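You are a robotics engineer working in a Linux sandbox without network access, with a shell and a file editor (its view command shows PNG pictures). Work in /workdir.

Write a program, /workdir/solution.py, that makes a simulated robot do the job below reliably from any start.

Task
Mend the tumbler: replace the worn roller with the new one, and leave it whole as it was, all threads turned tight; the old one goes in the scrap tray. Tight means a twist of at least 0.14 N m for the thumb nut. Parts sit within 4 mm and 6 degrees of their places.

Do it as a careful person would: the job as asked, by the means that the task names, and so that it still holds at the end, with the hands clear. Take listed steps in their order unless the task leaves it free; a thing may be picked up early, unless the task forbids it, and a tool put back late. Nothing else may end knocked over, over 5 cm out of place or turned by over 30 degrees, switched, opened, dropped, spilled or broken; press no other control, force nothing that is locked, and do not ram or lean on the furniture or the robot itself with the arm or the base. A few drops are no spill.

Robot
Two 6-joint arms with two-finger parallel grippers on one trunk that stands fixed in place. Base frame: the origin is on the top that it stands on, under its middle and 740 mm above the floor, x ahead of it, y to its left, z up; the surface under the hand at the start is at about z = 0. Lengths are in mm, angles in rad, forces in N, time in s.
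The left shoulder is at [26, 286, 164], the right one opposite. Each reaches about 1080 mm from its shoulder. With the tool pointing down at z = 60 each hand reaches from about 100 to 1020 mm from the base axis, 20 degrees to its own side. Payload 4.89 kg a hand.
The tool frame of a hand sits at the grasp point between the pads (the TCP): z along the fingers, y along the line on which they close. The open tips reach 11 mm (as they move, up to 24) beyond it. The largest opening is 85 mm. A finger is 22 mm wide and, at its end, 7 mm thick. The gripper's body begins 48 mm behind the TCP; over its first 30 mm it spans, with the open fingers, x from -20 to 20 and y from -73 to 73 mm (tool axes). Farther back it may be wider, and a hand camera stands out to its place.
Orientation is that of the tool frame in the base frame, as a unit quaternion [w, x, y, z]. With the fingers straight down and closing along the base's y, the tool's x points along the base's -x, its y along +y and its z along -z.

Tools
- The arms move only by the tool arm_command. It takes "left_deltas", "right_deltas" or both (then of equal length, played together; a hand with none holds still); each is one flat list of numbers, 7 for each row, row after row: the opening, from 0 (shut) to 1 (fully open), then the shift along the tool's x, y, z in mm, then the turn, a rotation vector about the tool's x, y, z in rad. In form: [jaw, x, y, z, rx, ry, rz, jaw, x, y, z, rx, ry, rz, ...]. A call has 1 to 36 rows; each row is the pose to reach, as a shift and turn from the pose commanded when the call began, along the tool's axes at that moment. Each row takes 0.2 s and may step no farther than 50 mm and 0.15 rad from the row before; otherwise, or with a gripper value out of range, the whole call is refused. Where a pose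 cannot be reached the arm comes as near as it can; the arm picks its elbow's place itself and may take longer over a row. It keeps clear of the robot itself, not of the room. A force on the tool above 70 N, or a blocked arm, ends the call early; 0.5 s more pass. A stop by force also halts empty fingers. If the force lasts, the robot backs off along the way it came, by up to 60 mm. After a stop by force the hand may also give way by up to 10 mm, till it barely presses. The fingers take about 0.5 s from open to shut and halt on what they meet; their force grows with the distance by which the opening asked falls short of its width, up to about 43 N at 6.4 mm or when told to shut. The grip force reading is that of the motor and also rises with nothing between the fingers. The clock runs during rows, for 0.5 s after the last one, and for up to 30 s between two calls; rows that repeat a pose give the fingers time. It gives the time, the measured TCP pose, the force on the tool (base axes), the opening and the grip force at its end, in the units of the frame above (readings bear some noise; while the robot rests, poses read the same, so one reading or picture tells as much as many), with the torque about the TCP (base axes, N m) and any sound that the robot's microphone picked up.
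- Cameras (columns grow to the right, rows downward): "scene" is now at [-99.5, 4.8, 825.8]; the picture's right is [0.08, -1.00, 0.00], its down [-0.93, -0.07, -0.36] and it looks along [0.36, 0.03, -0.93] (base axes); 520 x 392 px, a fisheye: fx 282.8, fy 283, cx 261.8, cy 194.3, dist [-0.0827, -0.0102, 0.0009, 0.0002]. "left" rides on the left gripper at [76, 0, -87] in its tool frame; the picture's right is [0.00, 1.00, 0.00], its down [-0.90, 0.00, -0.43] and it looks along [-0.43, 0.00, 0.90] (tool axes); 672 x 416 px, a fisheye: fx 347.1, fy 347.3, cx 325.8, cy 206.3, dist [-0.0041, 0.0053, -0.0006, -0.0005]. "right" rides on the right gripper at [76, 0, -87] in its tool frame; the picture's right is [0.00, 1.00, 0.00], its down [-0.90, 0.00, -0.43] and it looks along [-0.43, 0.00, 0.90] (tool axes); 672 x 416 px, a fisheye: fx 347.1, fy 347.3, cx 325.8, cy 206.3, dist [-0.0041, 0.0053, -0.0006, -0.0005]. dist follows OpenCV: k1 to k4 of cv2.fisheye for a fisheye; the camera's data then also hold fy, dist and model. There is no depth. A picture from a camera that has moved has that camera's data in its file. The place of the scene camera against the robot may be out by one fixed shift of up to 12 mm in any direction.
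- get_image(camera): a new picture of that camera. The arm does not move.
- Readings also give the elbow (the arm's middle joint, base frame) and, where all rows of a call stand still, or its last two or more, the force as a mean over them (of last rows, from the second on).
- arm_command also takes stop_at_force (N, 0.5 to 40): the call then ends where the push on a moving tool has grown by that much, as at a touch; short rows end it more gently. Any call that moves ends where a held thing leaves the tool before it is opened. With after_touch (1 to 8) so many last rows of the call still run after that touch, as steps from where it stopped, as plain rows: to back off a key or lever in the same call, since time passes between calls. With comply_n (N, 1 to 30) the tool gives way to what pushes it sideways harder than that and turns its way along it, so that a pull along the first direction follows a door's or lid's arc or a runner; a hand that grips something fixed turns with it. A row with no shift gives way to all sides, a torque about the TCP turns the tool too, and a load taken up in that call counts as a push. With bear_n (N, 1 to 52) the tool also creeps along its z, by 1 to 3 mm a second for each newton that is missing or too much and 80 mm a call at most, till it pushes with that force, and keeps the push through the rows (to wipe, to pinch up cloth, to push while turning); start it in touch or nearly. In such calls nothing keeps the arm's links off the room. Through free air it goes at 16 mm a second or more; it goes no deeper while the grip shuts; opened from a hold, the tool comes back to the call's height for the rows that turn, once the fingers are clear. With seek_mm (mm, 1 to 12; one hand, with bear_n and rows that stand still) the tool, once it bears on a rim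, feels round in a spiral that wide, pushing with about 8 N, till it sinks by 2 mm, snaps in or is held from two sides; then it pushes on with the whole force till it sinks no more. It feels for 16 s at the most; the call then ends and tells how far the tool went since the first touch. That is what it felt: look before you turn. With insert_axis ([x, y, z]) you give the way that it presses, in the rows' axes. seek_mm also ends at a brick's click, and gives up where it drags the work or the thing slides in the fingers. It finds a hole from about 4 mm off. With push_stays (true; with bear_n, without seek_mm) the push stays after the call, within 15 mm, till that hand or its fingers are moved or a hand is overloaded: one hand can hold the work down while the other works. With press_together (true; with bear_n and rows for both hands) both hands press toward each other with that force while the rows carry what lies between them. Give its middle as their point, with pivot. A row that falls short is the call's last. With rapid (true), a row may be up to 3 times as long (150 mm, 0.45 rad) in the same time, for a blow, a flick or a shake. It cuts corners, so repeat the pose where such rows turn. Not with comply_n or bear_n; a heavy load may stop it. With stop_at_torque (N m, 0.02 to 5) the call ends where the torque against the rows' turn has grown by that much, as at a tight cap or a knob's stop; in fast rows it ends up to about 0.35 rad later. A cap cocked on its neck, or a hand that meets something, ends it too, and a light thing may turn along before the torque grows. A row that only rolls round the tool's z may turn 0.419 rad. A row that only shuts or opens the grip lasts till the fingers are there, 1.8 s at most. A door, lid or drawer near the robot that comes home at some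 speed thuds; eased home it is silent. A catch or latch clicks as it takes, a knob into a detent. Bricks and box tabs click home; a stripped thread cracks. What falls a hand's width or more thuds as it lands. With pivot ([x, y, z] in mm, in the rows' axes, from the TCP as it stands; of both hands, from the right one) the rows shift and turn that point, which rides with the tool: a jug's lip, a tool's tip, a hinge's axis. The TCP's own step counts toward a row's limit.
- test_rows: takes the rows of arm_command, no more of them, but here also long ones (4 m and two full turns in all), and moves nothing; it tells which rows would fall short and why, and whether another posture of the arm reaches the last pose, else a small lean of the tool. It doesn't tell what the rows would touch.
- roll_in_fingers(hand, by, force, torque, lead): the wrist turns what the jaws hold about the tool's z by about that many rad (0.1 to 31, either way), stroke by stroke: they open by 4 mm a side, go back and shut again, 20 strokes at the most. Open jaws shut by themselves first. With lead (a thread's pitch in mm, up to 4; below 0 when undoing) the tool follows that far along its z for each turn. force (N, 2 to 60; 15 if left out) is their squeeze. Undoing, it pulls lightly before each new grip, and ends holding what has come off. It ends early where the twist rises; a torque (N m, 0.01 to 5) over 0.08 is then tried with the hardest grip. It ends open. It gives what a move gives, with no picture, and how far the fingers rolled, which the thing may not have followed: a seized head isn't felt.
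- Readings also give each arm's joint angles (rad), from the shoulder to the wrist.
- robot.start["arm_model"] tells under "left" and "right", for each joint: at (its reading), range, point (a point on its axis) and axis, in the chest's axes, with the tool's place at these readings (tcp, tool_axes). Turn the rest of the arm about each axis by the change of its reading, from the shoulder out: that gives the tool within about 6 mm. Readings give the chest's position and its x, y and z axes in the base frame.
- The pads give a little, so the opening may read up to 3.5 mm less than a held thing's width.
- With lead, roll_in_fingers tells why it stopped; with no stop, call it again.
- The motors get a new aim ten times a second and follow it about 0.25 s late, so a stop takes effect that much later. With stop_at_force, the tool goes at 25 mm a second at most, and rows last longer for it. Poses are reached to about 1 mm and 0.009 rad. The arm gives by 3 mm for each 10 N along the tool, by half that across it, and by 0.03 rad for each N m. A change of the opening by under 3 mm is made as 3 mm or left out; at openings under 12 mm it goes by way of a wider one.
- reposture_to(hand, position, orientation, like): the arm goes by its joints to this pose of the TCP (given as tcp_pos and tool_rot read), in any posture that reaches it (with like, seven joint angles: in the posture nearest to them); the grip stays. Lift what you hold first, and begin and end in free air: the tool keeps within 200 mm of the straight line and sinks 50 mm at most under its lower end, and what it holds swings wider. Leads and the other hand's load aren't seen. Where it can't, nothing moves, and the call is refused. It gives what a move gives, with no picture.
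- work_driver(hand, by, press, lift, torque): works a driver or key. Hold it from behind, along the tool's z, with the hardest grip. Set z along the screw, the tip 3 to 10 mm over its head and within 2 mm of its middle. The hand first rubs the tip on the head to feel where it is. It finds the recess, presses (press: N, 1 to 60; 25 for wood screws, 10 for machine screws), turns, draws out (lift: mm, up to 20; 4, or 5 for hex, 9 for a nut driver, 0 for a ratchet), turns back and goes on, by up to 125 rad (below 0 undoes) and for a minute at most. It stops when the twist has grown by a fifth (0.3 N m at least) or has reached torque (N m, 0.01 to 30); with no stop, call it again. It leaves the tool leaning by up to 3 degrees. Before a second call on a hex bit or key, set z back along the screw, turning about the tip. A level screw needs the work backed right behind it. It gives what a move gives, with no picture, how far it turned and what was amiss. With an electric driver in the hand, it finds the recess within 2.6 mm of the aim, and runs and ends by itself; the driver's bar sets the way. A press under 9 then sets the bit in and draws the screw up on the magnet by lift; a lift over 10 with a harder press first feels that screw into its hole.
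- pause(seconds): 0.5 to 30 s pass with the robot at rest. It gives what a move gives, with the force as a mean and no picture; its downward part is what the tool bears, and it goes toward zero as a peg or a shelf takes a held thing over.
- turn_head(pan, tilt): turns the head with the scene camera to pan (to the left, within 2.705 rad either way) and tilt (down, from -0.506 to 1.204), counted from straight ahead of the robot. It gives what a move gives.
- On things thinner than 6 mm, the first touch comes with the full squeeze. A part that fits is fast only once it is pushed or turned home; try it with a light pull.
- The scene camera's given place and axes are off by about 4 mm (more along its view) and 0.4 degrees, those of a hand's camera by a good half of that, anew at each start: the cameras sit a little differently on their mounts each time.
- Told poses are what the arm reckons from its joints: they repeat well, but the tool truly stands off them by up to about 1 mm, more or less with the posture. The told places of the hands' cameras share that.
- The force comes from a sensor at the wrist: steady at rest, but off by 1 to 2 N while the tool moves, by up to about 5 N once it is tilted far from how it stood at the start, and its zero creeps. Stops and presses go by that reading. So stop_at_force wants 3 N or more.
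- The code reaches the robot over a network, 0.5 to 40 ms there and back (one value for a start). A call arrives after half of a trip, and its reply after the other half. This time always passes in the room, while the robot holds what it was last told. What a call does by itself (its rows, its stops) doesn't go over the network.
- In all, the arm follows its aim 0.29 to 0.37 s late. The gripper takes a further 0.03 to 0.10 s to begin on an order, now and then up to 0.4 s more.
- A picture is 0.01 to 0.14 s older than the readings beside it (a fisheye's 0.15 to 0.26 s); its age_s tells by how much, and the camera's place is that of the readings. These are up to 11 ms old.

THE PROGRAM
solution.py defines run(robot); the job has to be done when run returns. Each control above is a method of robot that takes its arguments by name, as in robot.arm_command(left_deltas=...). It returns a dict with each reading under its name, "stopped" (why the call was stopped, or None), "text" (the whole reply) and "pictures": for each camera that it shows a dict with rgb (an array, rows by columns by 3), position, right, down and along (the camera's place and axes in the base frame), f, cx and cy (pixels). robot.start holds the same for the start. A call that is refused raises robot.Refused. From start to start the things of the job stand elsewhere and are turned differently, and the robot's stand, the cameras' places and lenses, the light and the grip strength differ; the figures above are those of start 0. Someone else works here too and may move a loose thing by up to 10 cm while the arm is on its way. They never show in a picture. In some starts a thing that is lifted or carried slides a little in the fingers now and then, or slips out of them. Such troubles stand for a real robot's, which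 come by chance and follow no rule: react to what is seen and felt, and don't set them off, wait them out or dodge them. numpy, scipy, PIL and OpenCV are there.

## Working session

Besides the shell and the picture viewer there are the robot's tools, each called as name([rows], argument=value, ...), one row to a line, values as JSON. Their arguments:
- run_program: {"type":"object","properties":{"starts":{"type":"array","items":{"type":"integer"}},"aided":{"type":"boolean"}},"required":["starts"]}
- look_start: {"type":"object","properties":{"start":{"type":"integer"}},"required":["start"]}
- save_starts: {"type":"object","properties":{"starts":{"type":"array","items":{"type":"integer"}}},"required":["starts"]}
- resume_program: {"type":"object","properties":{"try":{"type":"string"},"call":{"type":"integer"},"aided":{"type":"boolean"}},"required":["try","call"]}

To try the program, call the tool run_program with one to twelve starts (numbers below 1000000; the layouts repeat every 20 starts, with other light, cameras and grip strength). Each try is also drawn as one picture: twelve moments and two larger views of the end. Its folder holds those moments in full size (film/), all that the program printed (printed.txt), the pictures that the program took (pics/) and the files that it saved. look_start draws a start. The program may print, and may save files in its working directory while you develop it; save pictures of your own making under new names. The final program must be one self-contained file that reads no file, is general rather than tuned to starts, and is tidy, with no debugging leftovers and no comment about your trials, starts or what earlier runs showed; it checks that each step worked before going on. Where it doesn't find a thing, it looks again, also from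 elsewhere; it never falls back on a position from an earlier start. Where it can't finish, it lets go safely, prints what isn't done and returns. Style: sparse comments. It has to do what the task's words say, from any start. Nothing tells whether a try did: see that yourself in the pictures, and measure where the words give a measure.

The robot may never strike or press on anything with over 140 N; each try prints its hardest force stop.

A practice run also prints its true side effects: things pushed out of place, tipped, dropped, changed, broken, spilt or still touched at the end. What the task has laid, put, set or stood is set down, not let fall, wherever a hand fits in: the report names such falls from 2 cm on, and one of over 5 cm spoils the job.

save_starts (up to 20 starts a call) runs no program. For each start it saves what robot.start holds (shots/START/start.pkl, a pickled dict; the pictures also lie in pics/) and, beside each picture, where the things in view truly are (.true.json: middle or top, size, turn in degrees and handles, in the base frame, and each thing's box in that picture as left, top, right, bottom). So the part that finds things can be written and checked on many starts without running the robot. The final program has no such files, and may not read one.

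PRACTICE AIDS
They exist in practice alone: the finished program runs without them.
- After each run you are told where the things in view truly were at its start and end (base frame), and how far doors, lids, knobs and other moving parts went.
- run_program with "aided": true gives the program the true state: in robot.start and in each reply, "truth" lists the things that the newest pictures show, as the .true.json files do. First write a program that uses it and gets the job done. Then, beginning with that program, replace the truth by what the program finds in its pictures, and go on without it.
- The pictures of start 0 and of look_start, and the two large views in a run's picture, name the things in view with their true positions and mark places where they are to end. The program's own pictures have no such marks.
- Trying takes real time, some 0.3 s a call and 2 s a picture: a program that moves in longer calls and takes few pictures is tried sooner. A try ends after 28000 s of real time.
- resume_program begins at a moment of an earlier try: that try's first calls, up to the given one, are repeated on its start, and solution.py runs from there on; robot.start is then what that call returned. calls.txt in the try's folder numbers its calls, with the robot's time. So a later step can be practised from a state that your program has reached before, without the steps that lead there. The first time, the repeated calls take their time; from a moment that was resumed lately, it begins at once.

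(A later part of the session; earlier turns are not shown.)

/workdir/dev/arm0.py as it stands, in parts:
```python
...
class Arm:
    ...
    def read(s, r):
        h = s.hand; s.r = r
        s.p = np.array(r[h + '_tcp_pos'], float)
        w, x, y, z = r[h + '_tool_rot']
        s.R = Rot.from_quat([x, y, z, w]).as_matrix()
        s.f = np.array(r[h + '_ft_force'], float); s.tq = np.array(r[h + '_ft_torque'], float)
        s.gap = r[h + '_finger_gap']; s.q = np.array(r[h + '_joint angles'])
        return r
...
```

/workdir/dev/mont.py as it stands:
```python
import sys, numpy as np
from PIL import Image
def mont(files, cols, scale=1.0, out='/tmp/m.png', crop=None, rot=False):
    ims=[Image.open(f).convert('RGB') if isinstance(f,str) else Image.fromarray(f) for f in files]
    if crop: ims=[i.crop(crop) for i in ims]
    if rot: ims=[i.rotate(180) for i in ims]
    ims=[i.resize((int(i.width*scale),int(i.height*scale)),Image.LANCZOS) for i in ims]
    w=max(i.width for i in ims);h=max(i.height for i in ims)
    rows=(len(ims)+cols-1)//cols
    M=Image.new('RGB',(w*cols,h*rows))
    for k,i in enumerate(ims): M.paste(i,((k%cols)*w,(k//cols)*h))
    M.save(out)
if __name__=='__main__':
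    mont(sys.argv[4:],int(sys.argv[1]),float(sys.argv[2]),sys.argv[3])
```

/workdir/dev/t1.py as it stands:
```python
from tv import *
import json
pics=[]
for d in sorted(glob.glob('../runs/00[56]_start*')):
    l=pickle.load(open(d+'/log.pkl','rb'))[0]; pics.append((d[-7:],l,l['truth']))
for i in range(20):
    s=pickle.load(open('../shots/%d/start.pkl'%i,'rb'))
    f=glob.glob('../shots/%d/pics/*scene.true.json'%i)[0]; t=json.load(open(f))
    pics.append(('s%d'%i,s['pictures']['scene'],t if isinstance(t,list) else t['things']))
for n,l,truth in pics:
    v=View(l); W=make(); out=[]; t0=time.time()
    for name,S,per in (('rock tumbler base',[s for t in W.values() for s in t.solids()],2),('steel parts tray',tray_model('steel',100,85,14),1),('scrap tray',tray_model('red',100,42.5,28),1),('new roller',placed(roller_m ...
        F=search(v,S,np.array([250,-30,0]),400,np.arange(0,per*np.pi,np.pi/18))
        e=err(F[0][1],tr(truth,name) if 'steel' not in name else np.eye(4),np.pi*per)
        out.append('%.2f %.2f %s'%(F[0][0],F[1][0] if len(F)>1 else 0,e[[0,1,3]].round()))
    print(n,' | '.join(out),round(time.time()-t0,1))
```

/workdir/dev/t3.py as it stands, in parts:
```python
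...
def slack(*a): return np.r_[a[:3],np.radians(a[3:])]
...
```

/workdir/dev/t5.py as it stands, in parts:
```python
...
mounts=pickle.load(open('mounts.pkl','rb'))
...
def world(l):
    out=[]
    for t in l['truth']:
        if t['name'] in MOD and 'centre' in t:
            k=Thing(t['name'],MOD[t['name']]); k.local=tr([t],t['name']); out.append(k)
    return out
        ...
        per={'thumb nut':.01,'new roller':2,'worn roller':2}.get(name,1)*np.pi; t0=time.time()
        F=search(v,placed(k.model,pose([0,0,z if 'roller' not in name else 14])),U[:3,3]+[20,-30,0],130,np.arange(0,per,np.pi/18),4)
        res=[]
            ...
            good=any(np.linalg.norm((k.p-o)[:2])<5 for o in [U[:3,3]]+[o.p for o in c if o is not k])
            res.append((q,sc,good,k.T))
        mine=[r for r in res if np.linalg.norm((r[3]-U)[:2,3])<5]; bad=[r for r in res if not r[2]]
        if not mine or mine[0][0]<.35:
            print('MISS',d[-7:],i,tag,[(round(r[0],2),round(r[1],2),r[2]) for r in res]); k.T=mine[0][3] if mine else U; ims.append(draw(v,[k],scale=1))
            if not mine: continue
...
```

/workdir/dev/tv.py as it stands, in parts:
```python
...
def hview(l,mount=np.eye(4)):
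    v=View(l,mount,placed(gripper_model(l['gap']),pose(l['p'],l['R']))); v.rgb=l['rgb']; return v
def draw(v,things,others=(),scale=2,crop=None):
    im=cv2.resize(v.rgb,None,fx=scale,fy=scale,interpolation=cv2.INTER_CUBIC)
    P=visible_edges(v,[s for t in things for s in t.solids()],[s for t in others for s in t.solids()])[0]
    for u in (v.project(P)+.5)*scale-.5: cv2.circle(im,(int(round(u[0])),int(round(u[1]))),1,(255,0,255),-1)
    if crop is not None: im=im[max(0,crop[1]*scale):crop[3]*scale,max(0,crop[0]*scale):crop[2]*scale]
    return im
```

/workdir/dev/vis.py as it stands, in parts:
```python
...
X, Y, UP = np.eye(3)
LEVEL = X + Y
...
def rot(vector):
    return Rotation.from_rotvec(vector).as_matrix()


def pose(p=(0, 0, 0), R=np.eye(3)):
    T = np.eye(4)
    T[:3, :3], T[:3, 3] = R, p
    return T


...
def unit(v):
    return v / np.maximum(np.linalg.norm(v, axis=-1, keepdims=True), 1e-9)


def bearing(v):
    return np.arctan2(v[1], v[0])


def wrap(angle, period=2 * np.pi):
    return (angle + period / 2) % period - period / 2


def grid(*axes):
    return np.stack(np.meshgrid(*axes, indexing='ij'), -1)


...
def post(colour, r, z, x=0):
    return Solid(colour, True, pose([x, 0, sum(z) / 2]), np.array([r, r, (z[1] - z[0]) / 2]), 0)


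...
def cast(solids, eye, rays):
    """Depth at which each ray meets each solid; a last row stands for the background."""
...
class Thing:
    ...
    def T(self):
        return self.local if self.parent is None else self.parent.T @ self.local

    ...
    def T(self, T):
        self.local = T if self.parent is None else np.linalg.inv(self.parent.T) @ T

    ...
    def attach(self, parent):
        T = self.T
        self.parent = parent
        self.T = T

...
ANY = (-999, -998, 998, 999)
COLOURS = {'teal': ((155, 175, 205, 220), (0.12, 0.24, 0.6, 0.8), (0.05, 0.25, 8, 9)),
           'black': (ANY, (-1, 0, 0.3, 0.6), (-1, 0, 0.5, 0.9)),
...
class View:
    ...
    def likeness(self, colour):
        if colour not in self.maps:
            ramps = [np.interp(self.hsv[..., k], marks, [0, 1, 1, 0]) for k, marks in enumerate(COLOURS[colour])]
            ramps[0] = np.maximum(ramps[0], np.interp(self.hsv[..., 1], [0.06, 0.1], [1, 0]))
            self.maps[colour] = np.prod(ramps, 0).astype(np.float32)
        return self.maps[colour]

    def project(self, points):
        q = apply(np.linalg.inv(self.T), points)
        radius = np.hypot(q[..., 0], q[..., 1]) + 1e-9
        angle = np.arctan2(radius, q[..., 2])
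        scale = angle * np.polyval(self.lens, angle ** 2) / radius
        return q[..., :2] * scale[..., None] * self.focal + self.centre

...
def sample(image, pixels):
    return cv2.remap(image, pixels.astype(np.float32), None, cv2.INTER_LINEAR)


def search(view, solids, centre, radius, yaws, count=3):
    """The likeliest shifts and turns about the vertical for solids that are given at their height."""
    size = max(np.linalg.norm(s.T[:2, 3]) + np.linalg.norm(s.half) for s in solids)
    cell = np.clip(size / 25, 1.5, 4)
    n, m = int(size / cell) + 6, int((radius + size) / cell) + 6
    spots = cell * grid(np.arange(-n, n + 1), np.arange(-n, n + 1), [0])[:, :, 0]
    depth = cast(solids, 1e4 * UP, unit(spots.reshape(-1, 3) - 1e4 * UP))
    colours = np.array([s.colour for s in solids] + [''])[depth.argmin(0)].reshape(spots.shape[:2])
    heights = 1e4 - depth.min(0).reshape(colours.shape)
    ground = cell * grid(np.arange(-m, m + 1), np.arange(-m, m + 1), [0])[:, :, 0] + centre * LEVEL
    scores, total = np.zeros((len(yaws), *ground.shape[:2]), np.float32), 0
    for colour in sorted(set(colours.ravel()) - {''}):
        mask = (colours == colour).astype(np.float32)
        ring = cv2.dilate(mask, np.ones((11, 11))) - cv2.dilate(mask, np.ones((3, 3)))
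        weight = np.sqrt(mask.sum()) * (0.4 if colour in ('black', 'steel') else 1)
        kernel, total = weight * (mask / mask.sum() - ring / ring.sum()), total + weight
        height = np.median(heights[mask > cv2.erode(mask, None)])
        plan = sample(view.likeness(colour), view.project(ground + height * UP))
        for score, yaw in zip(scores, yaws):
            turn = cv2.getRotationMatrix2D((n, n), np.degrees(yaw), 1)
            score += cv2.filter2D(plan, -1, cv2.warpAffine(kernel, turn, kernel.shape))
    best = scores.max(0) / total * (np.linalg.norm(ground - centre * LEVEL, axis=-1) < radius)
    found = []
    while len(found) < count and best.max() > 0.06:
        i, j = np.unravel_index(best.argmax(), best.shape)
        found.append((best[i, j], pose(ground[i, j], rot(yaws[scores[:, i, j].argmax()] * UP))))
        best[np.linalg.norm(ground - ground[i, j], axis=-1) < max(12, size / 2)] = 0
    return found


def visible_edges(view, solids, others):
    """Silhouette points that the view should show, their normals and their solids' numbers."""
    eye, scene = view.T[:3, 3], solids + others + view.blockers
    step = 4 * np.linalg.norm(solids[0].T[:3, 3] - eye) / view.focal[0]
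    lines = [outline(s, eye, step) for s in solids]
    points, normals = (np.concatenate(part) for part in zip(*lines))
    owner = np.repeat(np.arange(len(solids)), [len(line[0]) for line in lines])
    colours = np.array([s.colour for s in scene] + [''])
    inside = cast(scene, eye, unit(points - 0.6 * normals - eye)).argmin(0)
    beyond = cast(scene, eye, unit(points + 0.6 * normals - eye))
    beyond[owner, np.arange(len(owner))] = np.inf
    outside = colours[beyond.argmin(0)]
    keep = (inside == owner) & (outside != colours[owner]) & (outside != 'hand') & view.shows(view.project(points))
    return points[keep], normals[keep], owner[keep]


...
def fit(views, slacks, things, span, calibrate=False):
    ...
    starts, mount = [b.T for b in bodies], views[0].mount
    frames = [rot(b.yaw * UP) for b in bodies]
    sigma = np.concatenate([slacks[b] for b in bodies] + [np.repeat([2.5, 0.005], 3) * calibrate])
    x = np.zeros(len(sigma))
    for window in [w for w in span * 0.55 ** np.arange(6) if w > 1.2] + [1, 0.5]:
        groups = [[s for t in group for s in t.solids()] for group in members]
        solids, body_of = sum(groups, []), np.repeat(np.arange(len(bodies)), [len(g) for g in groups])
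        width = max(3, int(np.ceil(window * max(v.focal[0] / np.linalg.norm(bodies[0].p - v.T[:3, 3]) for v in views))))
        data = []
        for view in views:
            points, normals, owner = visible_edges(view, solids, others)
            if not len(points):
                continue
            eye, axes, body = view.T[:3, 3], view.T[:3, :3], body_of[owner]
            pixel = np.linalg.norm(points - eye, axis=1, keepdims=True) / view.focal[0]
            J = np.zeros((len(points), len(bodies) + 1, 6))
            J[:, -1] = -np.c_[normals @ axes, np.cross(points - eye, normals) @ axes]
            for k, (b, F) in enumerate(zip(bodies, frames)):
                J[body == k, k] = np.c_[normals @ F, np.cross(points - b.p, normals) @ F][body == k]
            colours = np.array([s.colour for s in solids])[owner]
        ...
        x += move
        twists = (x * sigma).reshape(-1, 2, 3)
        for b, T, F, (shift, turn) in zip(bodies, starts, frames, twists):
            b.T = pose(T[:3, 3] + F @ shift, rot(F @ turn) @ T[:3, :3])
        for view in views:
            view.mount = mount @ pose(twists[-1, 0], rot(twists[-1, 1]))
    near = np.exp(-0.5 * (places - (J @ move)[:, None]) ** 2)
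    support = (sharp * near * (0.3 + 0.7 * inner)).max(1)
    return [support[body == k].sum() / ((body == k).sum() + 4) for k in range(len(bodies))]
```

```bash
cd /workdir/dev; python - <<'E'
s=open('vis.py').read()
a=s.index('def search('); b=s.index('def visible_edges')
s=s[:a]+'''def grain(image, soft):
    """Edge strength and direction as two channels that are the same for a rising and a falling edge."""
    slope = np.atleast_3d(cv2.Sobel(image, -1, 1, 0) + 1j * cv2.Sobel(image, -1, 0, 1))
    square = (slope ** 2).sum(2)
    square /= abs(square) + soft ** 2
    return np.dstack([square.real, square.imag]).astype(np.float32)


def search(view, solids, centre, radius, yaws):
    """Yields, best first, level shifts and turns at which solids, given at their height, match the view."""
    size = max(np.linalg.norm(s.T[:2, 3]) + np.linalg.norm(s.half) for s in solids)
    cell = np.clip(size / 25, 1.5, 4)
    n, m = int(size / cell) + 6, int((radius + size) / cell) + 6
    spots = cell * grid(np.arange(-n, n + 1), np.arange(-n, n + 1), [0])[:, :, 0]
    depth = cast(solids, 1e4 * UP, unit(spots.reshape(-1, 3) - 1e4 * UP))
    colours = np.array([s.colour for s in solids] + [''])[depth.argmin(0)].reshape(spots.shape[:2])
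    heights = 1e4 - depth.min(0).reshape(colours.shape)
    ground = cell * grid(np.arange(-m, m + 1), np.arange(-m, m + 1), [0])[:, :, 0] + centre * LEVEL
    scores, total = np.zeros((len(yaws), *ground.shape[:2]), np.float32), 0
    for colour in sorted(set(colours.ravel()) - {''}):
        mask = (colours == colour).astype(np.float32)
        weight = np.sqrt(mask.sum()) * (0.4 if colour in ('black', 'steel') else 1)
        pixels = view.project(ground + np.median(heights[mask > cv2.erode(mask, None)]) * UP)
        plan, edges = sample(view.likeness(colour), pixels), grain(sample(view.tones, pixels), 0.3)
        ring = cv2.dilate(mask, np.ones((11, 11))) - cv2.dilate(mask, None)
        kernel, total = np.dstack([mask / mask.sum() - ring / ring.sum(), mask]), total + weight
        for score, yaw in zip(scores, yaws):
            turned = cv2.warpAffine(kernel, cv2.getRotationMatrix2D((n, n), np.degrees(yaw), 1), mask.shape)
            border = grain(turned[..., 1].copy(), 2)
            border /= np.linalg.norm(border, axis=2).sum()
            score += weight * cv2.filter2D(plan, -1, turned[..., 0])
            score += weight * sum(cv2.filter2D(edges[..., k], -1, border[..., k]) for k in (0, 1))
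    best = scores.max(0) / total * (np.linalg.norm(ground - centre * LEVEL, axis=-1) < radius)
    while best.max() > 0.3:
        i, j = np.unravel_index(best.argmax(), best.shape)
        yield best[i, j], pose(ground[i, j], rot(yaws[scores[:, i, j].argmax()] * UP))
        best[np.linalg.norm(ground - ground[i, j], axis=-1) < max(12, size / 2)] = 0


'''+s[b:]
s=s.replace("""COLOURS = {'teal'""","""COLOURS = {'mat': ((70, 100, 155, 175), (0.05, 0.1, 0.3, 0.4), (0.1, 0.3, 8, 9)),
           'teal'""")
s=s.replace("return points[keep], normals[keep], owner[keep]","return points[keep], normals[keep], owner[keep], owner")
s=s.replace("""        data = []
        for view in views:
            points, normals, owner = visible_edges(view, solids, others)
""","""        data, whole = [], []
        for view in views:
            points, normals, owner, every = visible_edges(view, solids, others)
            whole.extend(body_of[every])
""")
s=s.replace("""    return [support[body == k].sum() / ((body == k).sum() + 4) for k in range(len(bodies))]""","""    return [support[body == k].sum() / max((body == k).sum(), whole.count(k) / 4, 1) for k in range(len(bodies))]""")
open('vis.py','w').write(s)
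s=open('tv.py').read()
s+='''
import vis,itertools
def search(v,S,c,r,y,n=3): return list(itertools.islice(vis.search(v,S,c,r,y),n))
'''
open('tv.py','w').write(s)
s=open('t5.py').read()
s=s.replace("np.pi/18),4)","np.pi/36),5)").replace("[(round(r[0],2),round(r[1],2),r[2]) for r in res]","np.round([r[:3] for r in res],2).tolist()")
s=s.replace("            res.append((q,sc,good,k.T))","""            res.append((q,sc,good,k.T))
            if not good and q>.45: print('FALSE',d[-7:],i,tag,round(q,2),k.p); ims.append(draw(v,[k],scale=1))""")
open('t5.py','w').write(s)
E
python t5.py; python t1.py | awk '{print $1,$2,$3}' | tr '\n' ';'
```

```text
FALSE _start0 16 nut tray 0.64 [ 429.1 -392.3   10. ]
FALSE _start0 16 nut tray 0.54 [ 412.  -392.2   10. ]
FALSE _start0 20 keeper tray 0.6 [ 320.  -262.9   12.4]
FALSE _start0 20 keeper tray 0.65 [ 288.8 -262.8   12.4]
FALSE _start1 16 nut tray 0.66 [ 430.7 -392.7   10. ]
FALSE _start1 16 nut tray 0.61 [ 413.8 -392.7   10. ]
FALSE _start1 20 keeper tray 0.64 [ 287.6 -263.6   12.4]
FALSE _start1 20 keeper tray 0.63 [ 316.5 -263.7   12.4]
FALSE start12 16 nut tray 0.56 [ 378.4 -389.8   10. ]
FALSE start12 16 nut tray 0.52 [ 360.2 -390.    10. ]
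FALSE start12 20 keeper tray 0.59 [ 236.9 -263.8   12.5]
FALSE start12 20 keeper tray 0.62 [ 263.9 -263.9   12.5]
FALSE start17 16 nut tray 0.55 [ 431.5 -341.8   10. ]
FALSE start17 16 nut tray 0.52 [ 414.2 -341.9   10. ]
FALSE start17 20 keeper tray 0.57 [ 287.  -213.6   12.4]
FALSE start17 20 keeper tray 0.54 [ 316.6 -213.7   12.4]
FALSE start17 24 keeper tray 0.45 [ 326.7 -210.    12. ]
FALSE _start3 16 nut tray 0.72 [ 427.8 -390.    10. ]
FALSE _start3 16 nut tray 0.56 [ 411.2 -390.4   10. ]
FALSE _start3 20 keeper tray 0.6 [ 319.  -262.1   12.5]
FALSE _start3 20 keeper tray 0.64 [ 286.6 -262.1   12.5]
FALSE _start6 16 nut tray 0.72 [ 431.9 -392.5   10. ]
FALSE _start6 16 nut tray 0.59 [ 412.5 -393.1   10. ]
FALSE _start6 20 keeper tray 0.48 [ 287.7 -263.5   12.7]
FALSE _start6 20 keeper tray 0.47 [ 319.3 -263.5   12.7]
FALSE _start6 24 keeper tray 0.46 [ 323.6 -258.5   12.1]
FALSE start13 16 nut tray 0.77 [ 429.3 -391.5   10. ]
FALSE start13 16 nut tray 0.55 [ 411.7 -391.3   10. ]
FALSE start13 20 keeper tray 0.51 [ 287.1 -250.6   12.6]
FALSE start13 20 keeper tray 0.5 [ 319.2 -250.6   12.6]
FALSE start13 24 keeper tray 0.61 [ 287.3 -289.8   12.5]
FALSE start13 24 keeper tray 0.62 [ 313.  -289.9   12.5]
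FALSE start13 37 keeper tray 0.54 [ 318.9 -250.2   12.6]
FALSE start13 37 keeper tray 0.57 [ 287.9 -250.3   12.5]
FALSE start13 40 keeper tray 0.64 [ 312.3 -289.7   12.2]
FALSE start13 40 keeper tray 0.63 [ 287.6 -289.6   12.3]
FALSE start13 43 nut tray 0.72 [ 378.  -247.2    9.5]
MISS start13 43 nut tray [[0.72, 1.6, 0.0], [0.7, 1.53, 1.0], [0.0, 0.85, 0.0], [0.0, 0.8, 0.0], [0.0, 0.71, 0.0]]
FALSE start14 16 nut tray 0.61 [ 429.5 -392.6   10. ]
FALSE start14 16 nut tray 0.54 [ 413.8 -392.5   10. ]
FALSE start14 20 keeper tray 0.52 [ 311.1 -250.3   12.4]
FALSE start14 20 keeper tray 0.51 [ 287.  -250.3   12.5]
FALSE start14 37 keeper tray 0.46 [ 287.6 -289.6   12.2]
FALSE start14 37 keeper tray 0.52 [ 315.1 -289.7   12. ]
FALSE start14 37 keeper tray 0.54 [ 287.2 -250.    12.2]
FALSE start14 40 keeper tray 0.61 [ 313.  -290.1   12. ]
FALSE start14 40 keeper tray 0.61 [ 287.4 -290.1   12.1]
FALSE start15 16 nut tray 0.66 [ 430.4 -391.7   10. ]
FALSE start15 16 nut tray 0.55 [ 412.4 -391.9   10. ]
FALSE start15 20 keeper tray 0.63 [ 287.5 -250.3   12.5]
FALSE start15 37 keeper tray 0.51 [ 288.3 -289.4   12.1]
FALSE start15 40 keeper tray 0.67 [ 288.2 -289.3   12.3]
FALSE start15 40 keeper tray 0.67 [ 313.  -289.3   12.2]
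FALSE _start4 16 nut tray 0.67 [ 429.2 -395.4   10. ]
FALSE _start4 16 nut tray 0.54 [ 408.8 -395.4   10. ]
FALSE _start4 20 keeper tray 0.5 [ 317.4 -250.1   12.8]
FALSE _start4 20 keeper tray 0.48 [ 286.7 -250.4   12.8]
FALSE _start4 24 keeper tray 0.64 [ 307.9 -290.7   12.6]
FALSE _start4 24 keeper tray 0.59 [ 286.7 -290.8   12.7]
FALSE _start4 37 keeper tray 0.56 [ 287.4 -250.1   12.4]
FALSE _start4 40 keeper tray 0.66 [ 310.5 -289.7   12.4]
FALSE _start4 40 keeper tray 0.63 [ 287.3 -289.8   12.4]
FALSE _start5 20 keeper tray 0.62 [ 317.9 -250.2   12.6]
FALSE _start5 37 keeper tray 0.54 [ 288.3 -289.6   12.1]
FALSE _start5 37 keeper tray 0.65 [ 317.5 -250.    12.4]
FALSE _start5 40 keeper tray 0.66 [ 287.6 -290.1   12.1]
FALSE _start5 40 keeper tray 0.65 [ 314.8 -290.    12.1]
FALSE _start8 16 nut tray 0.66 [ 428.7 -390.5   10. ]
FALSE _start8 16 nut tray 0.55 [ 413.4 -390.6   10. ]
FALSE _start8 20 keeper tray 0.49 [ 288.  -250.6   12.8]
FALSE _start8 20 keeper tray 0.48 [ 318.3 -250.7   12.8]
FALSE _start8 24 keeper tray 0.61 [ 286.9 -290.1   12.4]
FALSE _start8 37 keeper tray 0.56 [ 316.6 -250.2   12.4]
FALSE _start8 40 keeper tray 0.65 [ 315.3 -290.1   12.1]
FALSE _start8 40 keeper tray 0.62 [ 288.5 -290.3   12.1]
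FALSE _start9 16 nut tray 0.63 [ 429.3 -387.7   10. ]
FALSE _start9 16 nut tray 0.51 [ 414.  -387.7   10. ]
FALSE _start9 20 keeper tray 0.59 [ 286.4 -250.1   12.4]
FALSE _start9 20 keeper tray 0.61 [ 315.6 -250.1   12.5]
FALSE _start9 24 keeper tray 0.6 [ 286.7 -289.8   12.3]
FALSE _start9 24 keeper tray 0.47 [ 286.7 -249.2   12.2]
FALSE _start9 37 keeper tray 0.6 [ 316.8 -249.3   12.4]
FALSE _start9 40 keeper tray 0.61 [ 287.5 -289.6   12.3]
FALSE _start9 40 keeper tray 0.62 [ 317.  -289.5   12.2]
barrel tray 22 
 min [ 0.6   1.16  0.07  0.43 -0.96 -0.85 -0.39 -0.42  0.49] 
 med [ 0.66  1.19  0.09  0.5  -0.06 -0.07  0.78 -0.07  0.51] 
 max [0.71 1.26 0.27 0.58 1.3  0.78 2.32 0.54 0.54] 
 std [0.03 0.03 0.07 0.04 0.59 0.42 0.74 0.27 0.01]
nut tray 43 
 min [ 0.66  1.54  0.    0.82 -1.35 -1.12 -0.69 -0.8   0.05] 
 med [ 0.73  1.62  0.2   0.85  0.12 -0.01 -0.35  0.2   0.07] 
 max [0.79 1.73 0.77 0.91 1.91 1.17 0.05 0.8  0.1 ] 
 std [0.04 0.04 0.25 0.02 0.77 0.5  0.18 0.52 0.02]
keeper tray 44 
 min [ 0.48  0.99  0.23  0.66 -1.67 -1.09 -0.25 -0.46  0.33] 
 med [ 0.83  1.37  0.56  0.9  -0.19 -0.09  0.57  0.01  0.35] 
 max [0.9  1.51 0.67 1.28 1.44 1.13 1.68 0.54 0.38] 
 std [0.11 0.12 0.13 0.12 0.68 0.46 0.48 0.23 0.01]
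worn scrap 8 
 min [ 0.47  1.16  0.2   0.55 -1.26 -1.45 -0.99 -1.01  0.93] 
 med [ 0.51  1.32  0.27  0.67 -0.28 -0.87 -0.43 -0.17  0.94] 
 max [ 0.55  1.41  0.4   0.8   0.22 -0.48  0.13  0.09  0.96] 
 std [0.03 0.08 0.06 0.08 0.5  0.26 0.4  0.35 0.01]
new 16 
 min [   0.54    1.18    0.18    0.48   -1.2    -1.24   -1.13 -179.87    0.88] 
 med [ 0.7   1.46  0.29  0.56 -0.18 -0.36 -0.11 -0.08  0.93] 
 max [  0.76   1.56   0.44   0.68   1.13   1.31   1.18 179.84   0.94] 
 std [ 0.07  0.11  0.09  0.05  0.61  0.77  0.62 63.59  0.02]
_start0 0.62 0.00;_start1 0.84 0.00;start12 1.01 0.00;start17 0.70 0.00;_start3 0.87 0.00;_start6 0.68 0.00;start13 0.96 0.00;start14 0.67 0.00;start15 0.86 0.00;_start2 0.87 0.00;_start4 0.76 0.00;_start5 0.85 0.00;_start8 0.69 0.00;_start9 0.96 0.00;s0 0.65 0.00;s1 0.85 0.00;s2 0.84 0.00;s3 0.88 0.00;s4 0.76 0.00;s5 0.81 0.00;s6 0.67 0.00;s7 0.81 0.00;s8 0.68 0.00;s9 0.94 0.00;s10 0.82 0.00;s11 0.96 0.00;s12 0.98 0.00;s13 0.99 0.00;s14 0.65 0.00;s15 0.85 0.00;s16 0.82 0.00;s17 0.68 0.00;s18 0.71 0.00;s19 0.93 0.00;
```

View /tmp/m.png

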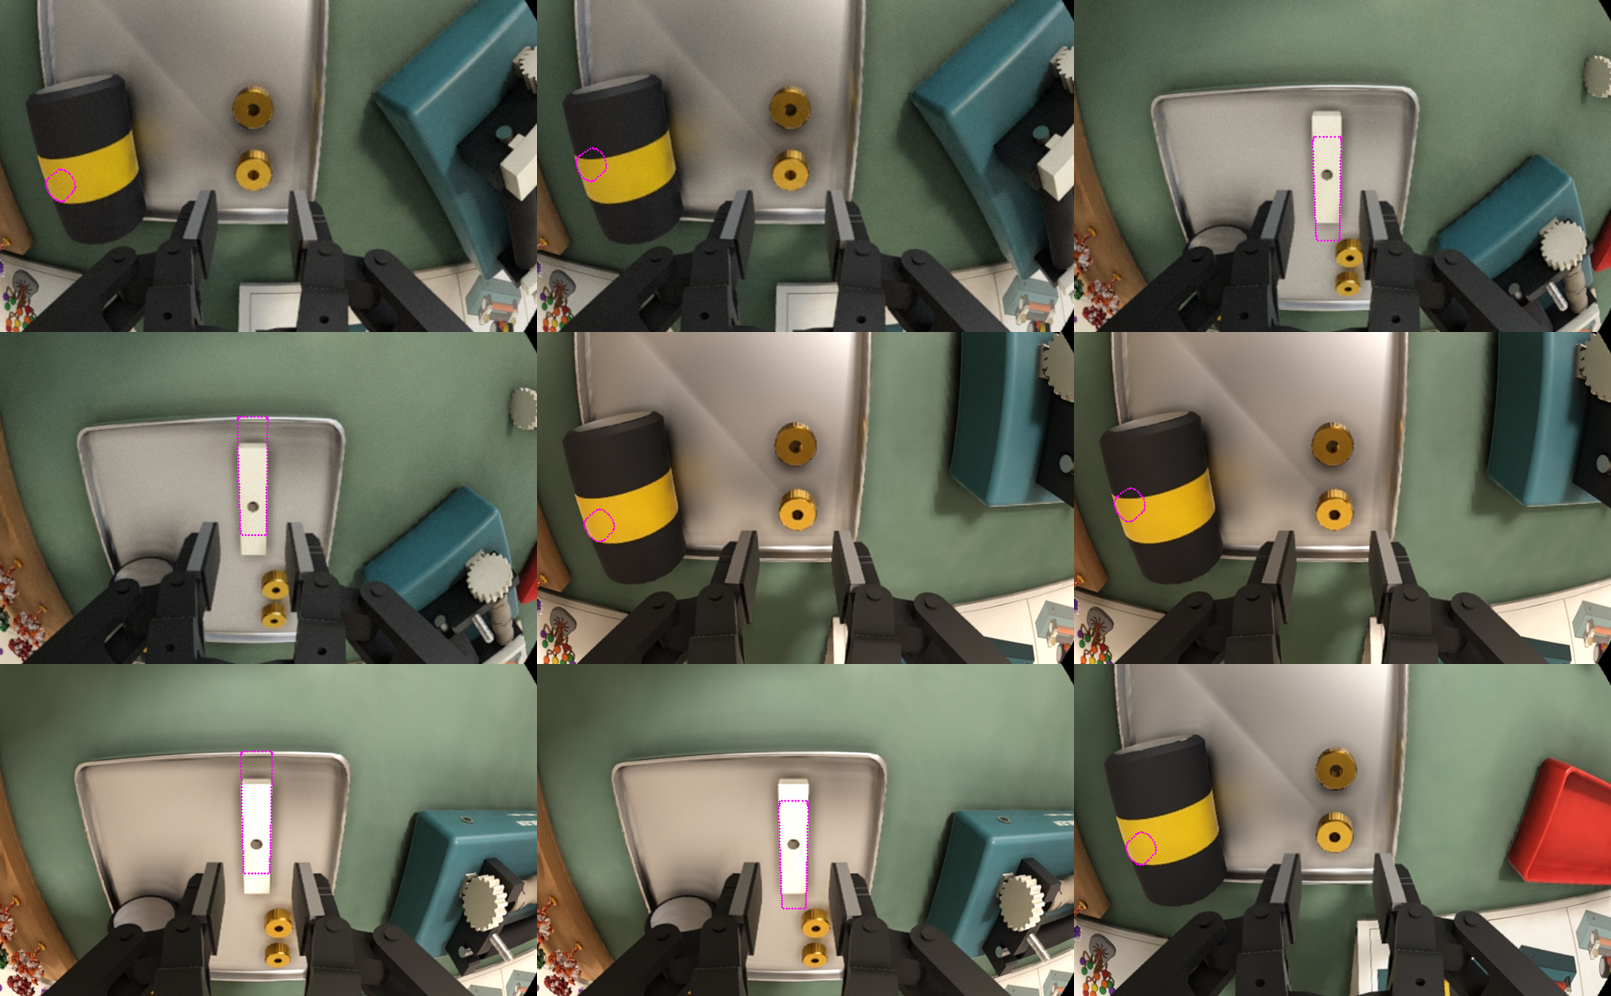

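```bash
cd /workdir/dev; cat > t6.py <<'E'
from t5 import *
R={}; ims=[]
NAME={'nut':('thumb nut',20),'keeper':('bearing keeper',24),'barrel':('tumbler barrel',10),'new':('new roller',14),'worn':('worn roller',16)}
for d in sorted(glob.glob('../runs/006_start*')):
    L=pickle.load(open(d+'/log.pkl','rb'))
    for i,l in enumerate(L):
        tag=l['tag']
        if 'held' not in tag: continue
        name,dz=NAME[tag.split()[0]]
        v=hview(l,mounts[d,l['hand']]); W=world(l); c=[k for k in W if k.name==name and np.linalg.norm(k.p-l['p'])<40]
        if not c: continue
        k=c[0]; U=k.T.copy(); tool=pose(l['p'],l['R']); ty=bearing(-l['R'][:,0])
        tilt=[t for t in l['truth'] if t['name']==name and 'centre' in t and np.linalg.norm(t['centre']-l['p'])<40][0]['tilt']
        y=ty if name=='thumb nut' else ty+np.pi*round(wrap(k.yaw-ty)/np.pi)
        T0=pose(l['p']-dz*UP,rot(y*UP)); k.T=T0
        q=fit([v],{k:slack(3,.3,3,.5,4,.5)},W,5)[0]
        loc=np.linalg.inv(tool)@k.T; tl=np.linalg.inv(tool)@U
        pit=np.degrees(np.arcsin(k.T[2,0]))
        row=[q,*(loc[:3,3]-tl[:3,3]),loc[0,3],loc[2,3],pit,tilt]
        R.setdefault(tag,[]).append(row)
        if q<.4 or tilt>1 and 'roller' not in name or abs(pit)>2.5 and 'roller' not in name or abs(loc[2,3]-tl[2,3])>1.7: print(d[-7:],i,tag,np.round(row,2).tolist()); ims.append(draw(v,[k],scale=2,crop=(200,100,460,360)))
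        b=[t for t in W if t.name=='rock tumbler base']
        if b and i>33 and np.linalg.norm((b[0].p-l['p'])[:2])<90:
            t=b[0]; U=t.T.copy()
            for o in W:
                if o is not t and o is not k and o.p[2]>60 and np.linalg.norm((o.p-t.p)[:2])<80:
                    o.attach(t); m=o.local; o.local=pose([0,-22,70] if 'roller' in o.name else [62*np.sign(m[0,3]),0,round(m[2,3])],np.eye(3) if 'roller' in o.name else rot(QUARTER*UP))
            t.T=U@pose([2,-2,0],rot(.03*UP)); q=fit([v],{t:slack(5,5,.3,.03,.03,4)},W,5)[0]
            R.setdefault('tumbler+'+tag,[]).append([q,*err(t.T,U)])
np.set_printoptions(precision=2)
for t,a in R.items():
    a=np.array(a); print(t,len(a),'\n min',a.min(0),'\n med',np.median(a,0),'\n max',a.max(0),'\n std',a.std(0))
if ims: mont(ims[:12],4,.75,'/tmp/m.png')
E
python t6.py | tr -s ' '
```

```text
start13 6 barrel held [0.35, -2.03, 0.19, 4.98, -1.9, 16.78, 5.49, 1.0]
start13 7 barrel held [0.35, -1.53, 0.12, 4.79, -1.55, 16.49, 5.51, 1.0]
start13 10 nut held [0.79, -1.3, 0.03, 1.85, -2.57, 19.56, -0.05, 1.0]
start13 15 nut held [0.78, -0.86, -0.32, 1.76, -0.82, 21.66, -1.19, 0.0]
start13 29 worn held [0.27, -0.33, 0.06, 4.38, 2.55, 19.78, -3.24, 0.0]
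start13 30 worn held [0.35, -1.04, 0.25, 4.71, 2.46, 19.91, -3.72, 0.0]
start13 47 nut held [0.69, -1.29, -0.22, 1.91, -1.3, 21.41, -1.23, 0.0]
start13 50 barrel held [0.34, -1.62, -0.24, 5.16, -0.87, 14.96, 5.8, 0.0]
start14 6 barrel held [0.4, -1.48, 0.6, 5.9, -1.73, 17.1, 5.96, 1.0]
start14 7 barrel held [0.37, -1.48, 0.85, 5.93, -1.5, 17.03, 5.62, 1.0]
start14 10 nut held [0.72, -0.88, 0.13, 1.96, -1.3, 22.17, -1.97, 0.0]
start14 14 nut held [0.81, -1.27, -0.17, 2.9, -1.33, 22.4, -1.08, 0.0]
start14 29 worn held [0.25, -0.13, 0.29, 1.4, 3.5, 17.01, -2.13, 0.0]
start14 30 worn held [0.33, -0.13, 0.01, 3.23, 2.7, 18.72, -3.13, 0.0]
start14 35 new held [0.61, 0.0, -0.23, -2.15, -3.02, 15.24, -0.06, 1.0]
start14 44 nut held [0.75, -1.69, 0.32, 2.88, -1.08, 22.38, -0.47, 0.0]
start14 47 nut held [0.7, -1.56, 0.23, 2.91, -1.11, 21.31, -1.33, 0.0]
start14 50 barrel held [0.4, -1.3, 0.41, 5.69, -0.45, 15.89, 6.05, 0.0]
start15 6 barrel held [0.37, -1.95, -0.33, 4.46, -2.05, 16.36, 5.91, 0.0]
start15 7 barrel held [0.37, -1.05, -0.09, 4.43, -1.47, 16.33, 5.67, 0.0]
start15 29 worn held [0.35, -0.34, 0.45, 4.42, 2.18, 20.42, -3.51, 0.0]
start15 30 worn held [0.37, -0.59, 0.04, 4.73, 2.09, 20.73, -3.9, 0.0]
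start15 34 new held [0.63, -0.82, 0.21, 3.01, 2.02, 17.62, -0.46, 2.0]
start15 35 new held [0.52, -0.44, 0.44, 3.18, 2.34, 17.89, -2.23, 2.0]
start15 50 barrel held [0.36, -1.81, 0.03, 4.61, -2.16, 13.91, 5.84, 1.0]
_start2 6 barrel held [0.33, -0.52, -0.05, 2.94, -0.6, 14.34, 3.76, 1.0]
_start2 7 barrel held [0.36, -1.54, 0.88, 5.22, -1.64, 16.52, 5.48, 1.0]
_start2 10 nut held [0.71, -0.49, -0.11, 1.99, -1.69, 21.49, 0.24, 0.0]
_start2 11 nut held [0.73, -1.24, -0.07, 2.4, -1.6, 21.6, -1.8, 0.0]
_start2 22 keeper held [0.48, 1.07, 0.14, -1.81, 2.57, 22.8, -0.24, 0.0]
_start2 29 worn held [0.37, -1.84, 0.32, 4.01, 2.15, 20.0, -0.64, 0.0]
_start2 30 worn held [0.32, -1.06, -0.31, 4.15, 1.84, 20.15, -3.55, 0.0]
_start2 44 nut held [0.61, -1.5, 0.09, 1.98, -0.8, 20.78, -1.04, 0.0]
_start2 47 nut held [0.74, -0.94, -0.24, 2.05, -1.45, 20.65, -0.07, 0.0]
_start2 50 barrel held [0.33, -0.11, 0.78, 2.92, 0.34, 12.92, 3.44, 0.0]
_start4 6 barrel held [0.35, -2.36, 0.5, 6.87, -2.2, 18.18, 6.93, 1.0]
_start4 7 barrel held [0.32, -2.4, 0.43, 5.99, -2.67, 17.89, 4.79, 1.0]
_start4 11 nut held [0.77, -0.49, 0.79, 1.86, -2.3, 22.16, -1.29, 0.0]
_start4 14 nut held [0.78, -0.77, -0.11, 2.51, -1.69, 22.12, -1.37, 0.0]
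_start4 29 worn held [0.39, -1.24, -0.7, 3.89, 1.32, 20.08, -3.39, 0.0]
_start4 30 worn held [0.38, -1.34, -0.06, 0.45, 1.78, 18.56, -2.07, 2.0]
_start4 34 new held [0.57, -0.64, 0.05, 3.51, 2.27, 17.11, -0.86, 169.0]
_start4 35 new held [0.57, -1.5, -0.09, 3.19, 2.28, 17.29, -1.51, 169.0]
_start4 50 barrel held [0.36, -1.77, 0.49, 5.8, -1.81, 16.0, 7.2, 0.0]
_start5 6 barrel held [0.34, -1.84, 0.13, 6.1, -2.41, 17.2, 5.58, 0.0]
_start5 7 barrel held [0.37, -1.01, 0.24, 5.72, -1.96, 17.61, 5.61, 1.0]
_start5 10 nut held [0.8, -0.88, -0.12, 2.03, -1.48, 22.53, -0.94, 0.0]
_start5 11 nut held [0.82, -1.36, 0.15, 1.76, -1.36, 21.96, -1.41, 0.0]
_start5 29 worn held [0.25, -1.4, -0.07, 3.97, 2.72, 20.08, -2.81, 0.0]
_start5 30 worn held [0.34, -0.74, 0.52, 3.42, 2.96, 19.52, -2.64, 0.0]
_start5 44 nut held [0.72, -0.95, -0.12, 2.47, -1.04, 21.37, -1.47, 0.0]
_start5 47 nut held [0.76, -0.82, 0.44, 2.75, -1.72, 22.15, 0.16, 0.0]
_start5 50 barrel held [0.35, -0.76, -0.38, 5.96, -1.94, 16.16, 5.77, 0.0]
_start8 6 barrel held [0.33, 0.0, -0.52, 3.38, -0.26, 15.07, 3.73, 1.0]
_start8 7 barrel held [0.38, -1.76, -0.41, 5.61, -1.36, 17.41, 5.57, 1.0]
_start8 10 nut held [0.76, -1.27, -0.36, 1.43, -1.39, 21.83, -2.7, 0.0]
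_start8 14 nut held [0.7, -1.12, -0.37, 1.66, -1.08, 22.16, -3.01, 0.0]
_start8 29 worn held [0.29, -0.64, 0.06, 2.03, 2.55, 17.74, -2.23, 1.0]
_start8 30 worn held [0.31, -0.42, 0.2, 1.9, 2.34, 18.19, -1.3, 1.0]
_start8 34 new held [0.6, -1.4, 0.18, 4.63, 1.86, 19.34, -0.68, 2.0]
_start8 35 new held [0.54, -0.74, 0.26, 1.76, 3.07, 16.07, 0.07, 2.0]
_start8 44 nut held [0.73, -2.21, -0.13, 2.47, -3.63, 20.77, -2.21, 0.0]
_start8 47 nut held [0.68, -1.7, -0.59, 1.93, -1.65, 21.83, -1.54, 0.0]
_start8 50 barrel held [0.36, -0.8, -0.16, 5.33, -0.83, 16.03, 5.84, 0.0]
_start9 6 barrel held [0.36, -1.34, -0.38, 6.29, -2.19, 17.19, 5.94, 0.0]
_start9 7 barrel held [0.41, -2.36, -0.07, 5.81, -3.19, 17.62, 3.83, 0.0]
_start9 14 nut held [0.83, -0.98, 0.14, 1.74, -0.31, 21.54, -0.65, 0.0]
_start9 29 worn held [0.22, -1.16, -0.06, 3.42, 2.7, 19.41, -2.19, 1.0]
_start9 30 worn held [0.4, -1.22, 0.08, 3.19, 2.65, 19.19, -3.47, 2.0]
_start9 35 new held [0.6, 1.19, 0.07, -2.05, -2.77, 12.86, -2.52, 2.0]
_start9 47 nut held [0.71, -1.22, 0.14, 1.85, -1.6, 19.85, -0.21, 0.0]
_start9 50 barrel held [0.38, -1.31, -0.25, 5.1, -1.53, 15.7, 5.93, 0.0]
barrel held 24 
 min [ 0.32 -2.4 -0.52 2.92 -3.19 12.92 3.44 0. ] 
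 med [ 0.36 -1.5 0.08 5.47 -1.69 16.43 5.65 0.5 ] 
 max [ 0.41 0. 0.88 6.87 0.34 18.18 7.2 1. ] 
 std [0.02 0.64 0.41 1. 0.79 1.27 0.91 0.5 ]
nut held 46 
 min [ 0.61 -2.21 -0.59 0.66 -3.63 19.56 -3.01 0. ] 
 med [ 0.78 -0.96 -0.06 1.63 -1.26 21.49 -1.09 0. ] 
 max [ 0.85 0.22 0.79 2.91 -0.15 22.53 0.48 1. ] 
 std [0.05 0.49 0.35 0.57 0.76 0.74 0.81 0.2 ]
keeper held 48 
 min [ 0.48 -0.14 -0.53 -1.81 -1.41 21.82 -1.78 0. ] 
 med [ 0.74 0.78 -0. -0.65 0.6 23.17 -0.05 0. ] 
 max [ 0.9 1.85 0.58 1.06 2.57 24.86 1.2 1. ] 
 std [0.11 0.45 0.29 0.67 0.92 0.77 0.54 0.31]
worn held 16 
 min [ 0.22 -1.84 -0.7 0.45 1.32 17.01 -3.9 0. ] 
 med [ 0.34 -0.89 0.06 3.66 2.5 19.65 -2.97 0. ] 
 max [ 0.4 -0.13 0.52 4.73 3.5 20.73 -0.64 2. ] 
 std [0.05 0.49 0.29 1.22 0.5 1. 0.89 0.7 ]
new held 14 
 min [ 0.51 -1.5 -0.37 -2.15 -3.29 11.12 -2.52 1. ] 
 med [ 0.58 -0.27 0.04 -0.7 -1.79 14.57 -0.26 2. ] 
 max [ 0.72 1.19 0.53 4.63 3.07 19.34 2.03 169. ] 
 std [ 0.05 0.68 0.25 2.36 2.47 2.53 1.53 58.47]
tumbler+new held 7 
 min [ 0.52 -0.41 -0.89 0.01 -0.66] 
 med [ 0.58 0.2 0.04 0.25 -0.28] 
 max [0.6 0.81 0.9 0.45 0.43] 
 std [0.03 0.42 0.58 0.15 0.38]
tumbler+keeper held 16 
 min [ 0.51 -0.7 -0.69 -0.84 -0.27] 
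 med [ 0.6 0.27 -0.14 -0.22 -0.09] 
 max [0.66 0.96 0.75 0.12 0.44] 
 std [0.04 0.42 0.44 0.25 0.23]
tumbler+nut held 15 
 min [ 0.48 -1.25 -0.64 -0.78 -0.23] 
 med [ 0.61 0.05 -0.01 -0.21 -0.09] 
 max [0.65 0.51 0.95 0.47 0.41] 
 std [0.05 0.49 0.49 0.34 0.2 ]
tumbler+barrel held 8 
 min [ 0.48 -1.01 -0.6 -0.12 -0.65] 
 med [ 0.55 -0.24 0.45 0.01 -0.17] 
 max [0.65 1.19 0.7 0.11 0.84] 
 std [0.06 0.76 0.47 0.08 0.49]
```

View /tmp/m.png

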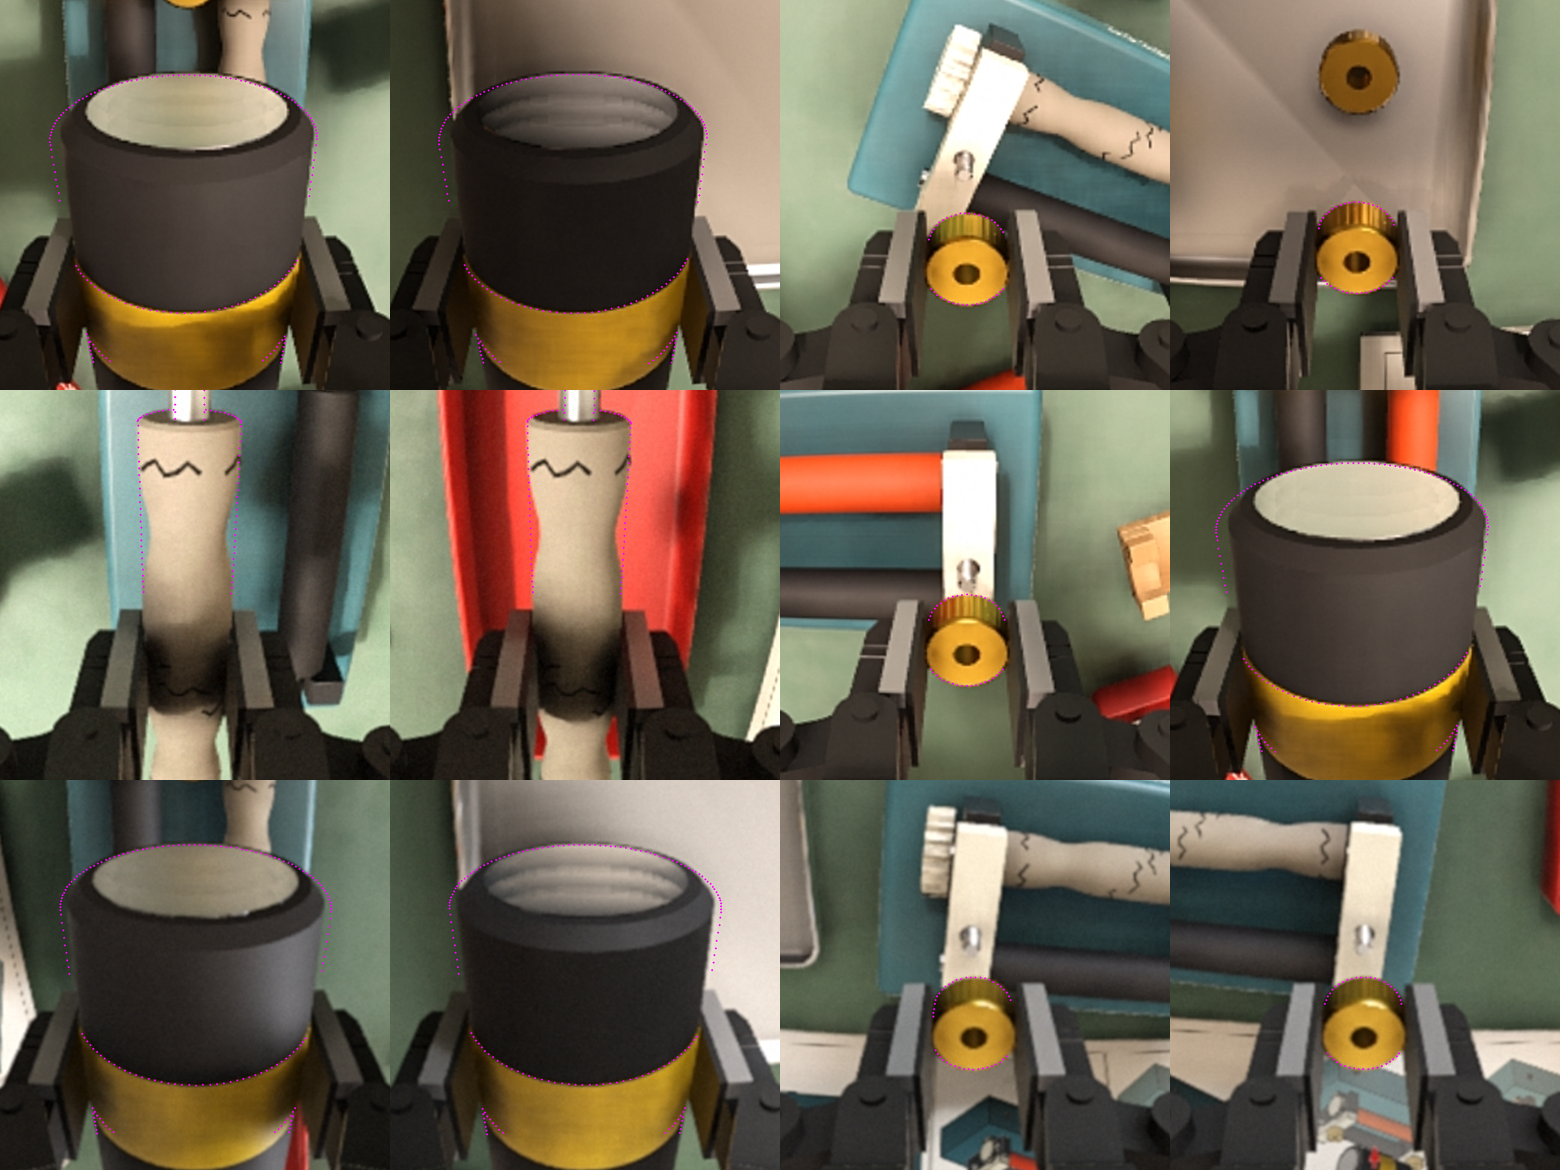

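```bash
cd /workdir/dev; cat > t7.py <<'E'
from t5 import *
data={'nut':[],'barrel':[],'keeper':[]}
NAME={'nut':('thumb nut',20),'keeper':('bearing keeper',24),'barrel':('tumbler barrel',10)}
for d in sorted(glob.glob('../runs/006_start*')):
    L=pickle.load(open(d+'/log.pkl','rb'))
    for i,l in enumerate(L):
        kind=l['tag'].split()[0]
        if 'held' not in l['tag'] or kind not in NAME or i%2: continue
        name,dz=NAME[kind]; v=hview(l,mounts[d,l['hand']]); W=world(l); c=[k for k in W if k.name==name and np.linalg.norm(k.p-l['p'])<40]
        if c: data[kind].append((l,v,W,c[0],c[0].T.copy(),dz))
def ev(kind,model):
    R=[]
    for l,v,W,k,U,dz in data[kind]:
        k.model=model; ty=bearing(-l['R'][:,0]); k.T=pose(l['p']-dz*UP,rot(ty*UP)); tool=np.linalg.inv(pose(l['p'],l['R']))
        q=fit([v],{k:slack(3,.3,3,.5,4,.5)},W,4)[0]; R.append([q,*((tool@k.T)-(tool@U))[[0,2],3],np.degrees(np.arcsin(k.T[2,0]))])
    return np.mean(R,0).round(2).tolist(),np.std(R,0).round(2).tolist()
for r,h,f in ((10.3,6,0),(10.3,6,1),(10.5,6,1),(10.3,6,1.5),(10.5,6,2),(10.2,5.8,.5)):
    print('nut',r,h,f,*ev('nut',[post('brass',r,(-h,h))._replace(fillet=f)]))
for R,a,r,b in ((27.8,36,24,42),(27.5,36,24,41),(27.5,37,23,42),(27.5,34,24,41),(27,36,24,41)):
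    print('barrel',R,a,r,b,*ev('barrel',[rod('black',R,(-a,-12.2)),rod('black',R,(12.2,a)),rod('yellow',R+.5,(-12.2,12.2)),rod('black',r,(-b,b))]))
E
python t7.py
```

```text
nut 10.3 6 0 [0.77, -1.01, 1.78, -0.92] [0.05, 0.53, 0.57, 0.85]
nut 10.3 6 1 [0.79, 0.93, -0.95, 0.12] [0.05, 0.47, 0.54, 0.67]
nut 10.5 6 1 [0.8, -0.04, 0.38, 0.07] [0.05, 0.48, 0.59, 0.75]
nut 10.3 6 1.5 [0.79, 1.86, -2.29, 0.68] [0.05, 0.48, 0.52, 0.64]
nut 10.5 6 2 [0.79, 1.76, -2.17, 1.34] [0.05, 0.48, 0.53, 0.62]
nut 10.2 5.8 0.5 [0.78, 0.99, -1.05, -0.04] [0.05, 0.51, 0.55, 0.76]
barrel 27.8 36 24 42 [0.4, -1.58, 4.73, -4.56] [0.03, 0.41, 0.79, 1.0]
barrel 27.5 36 24 41 [0.4, -0.38, 3.56, -5.22] [0.03, 0.41, 0.69, 0.87]
barrel 27.5 37 23 42 [0.4, -0.57, 3.16, -4.32] [0.03, 0.39, 0.71, 1.01]
barrel 27.5 34 24 41 [0.39, -0.38, 3.52, -5.15] [0.03, 0.4, 0.7, 0.92]
barrel 27 36 24 41 [0.41, -0.18, 2.46, -4.78] [0.03, 0.42, 0.64, 0.68]
```

```bash
cd /workdir/dev; cat > t8.py <<'E'
from t5 import *
ims=[]
M=[rod('black',27.6,(-36,-12.2)),rod('black',27.6,(12.2,36)),rod('yellow',28.2,(-12.2,12.2)),rod('black',24,(-42,42))]
for d,i in (('../runs/006_start2',7),('../runs/006_start2',8),('../runs/006_start9',50)):
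    l=pickle.load(open(d+'/log.pkl','rb'))[i]; v=hview(l,mounts[d,l['hand']]); W=world(l); k=[k for k in W if 'barrel' in k.name][0]; k.model=M
    print(fit([v],{k:slack(2,1,.3,.1,.1,1)},W,3), k.p-l['p'], l['gap'])
    ims.append(draw(v,[k],scale=2,crop=(200,80,460,400)))
mont(ims,3,1,'/tmp/m.png')
E
python t8.py
```

```text
[np.float64(0.35926124384007485)] [  0.8  -1.4 -11.8] 50.4
[np.float64(0.5278681488086086)] [  0.8  -1.2 -77.9] 72.9
[np.float64(0.27670802392781585)] [  0.5   0.5 -10.4] 50.4
```

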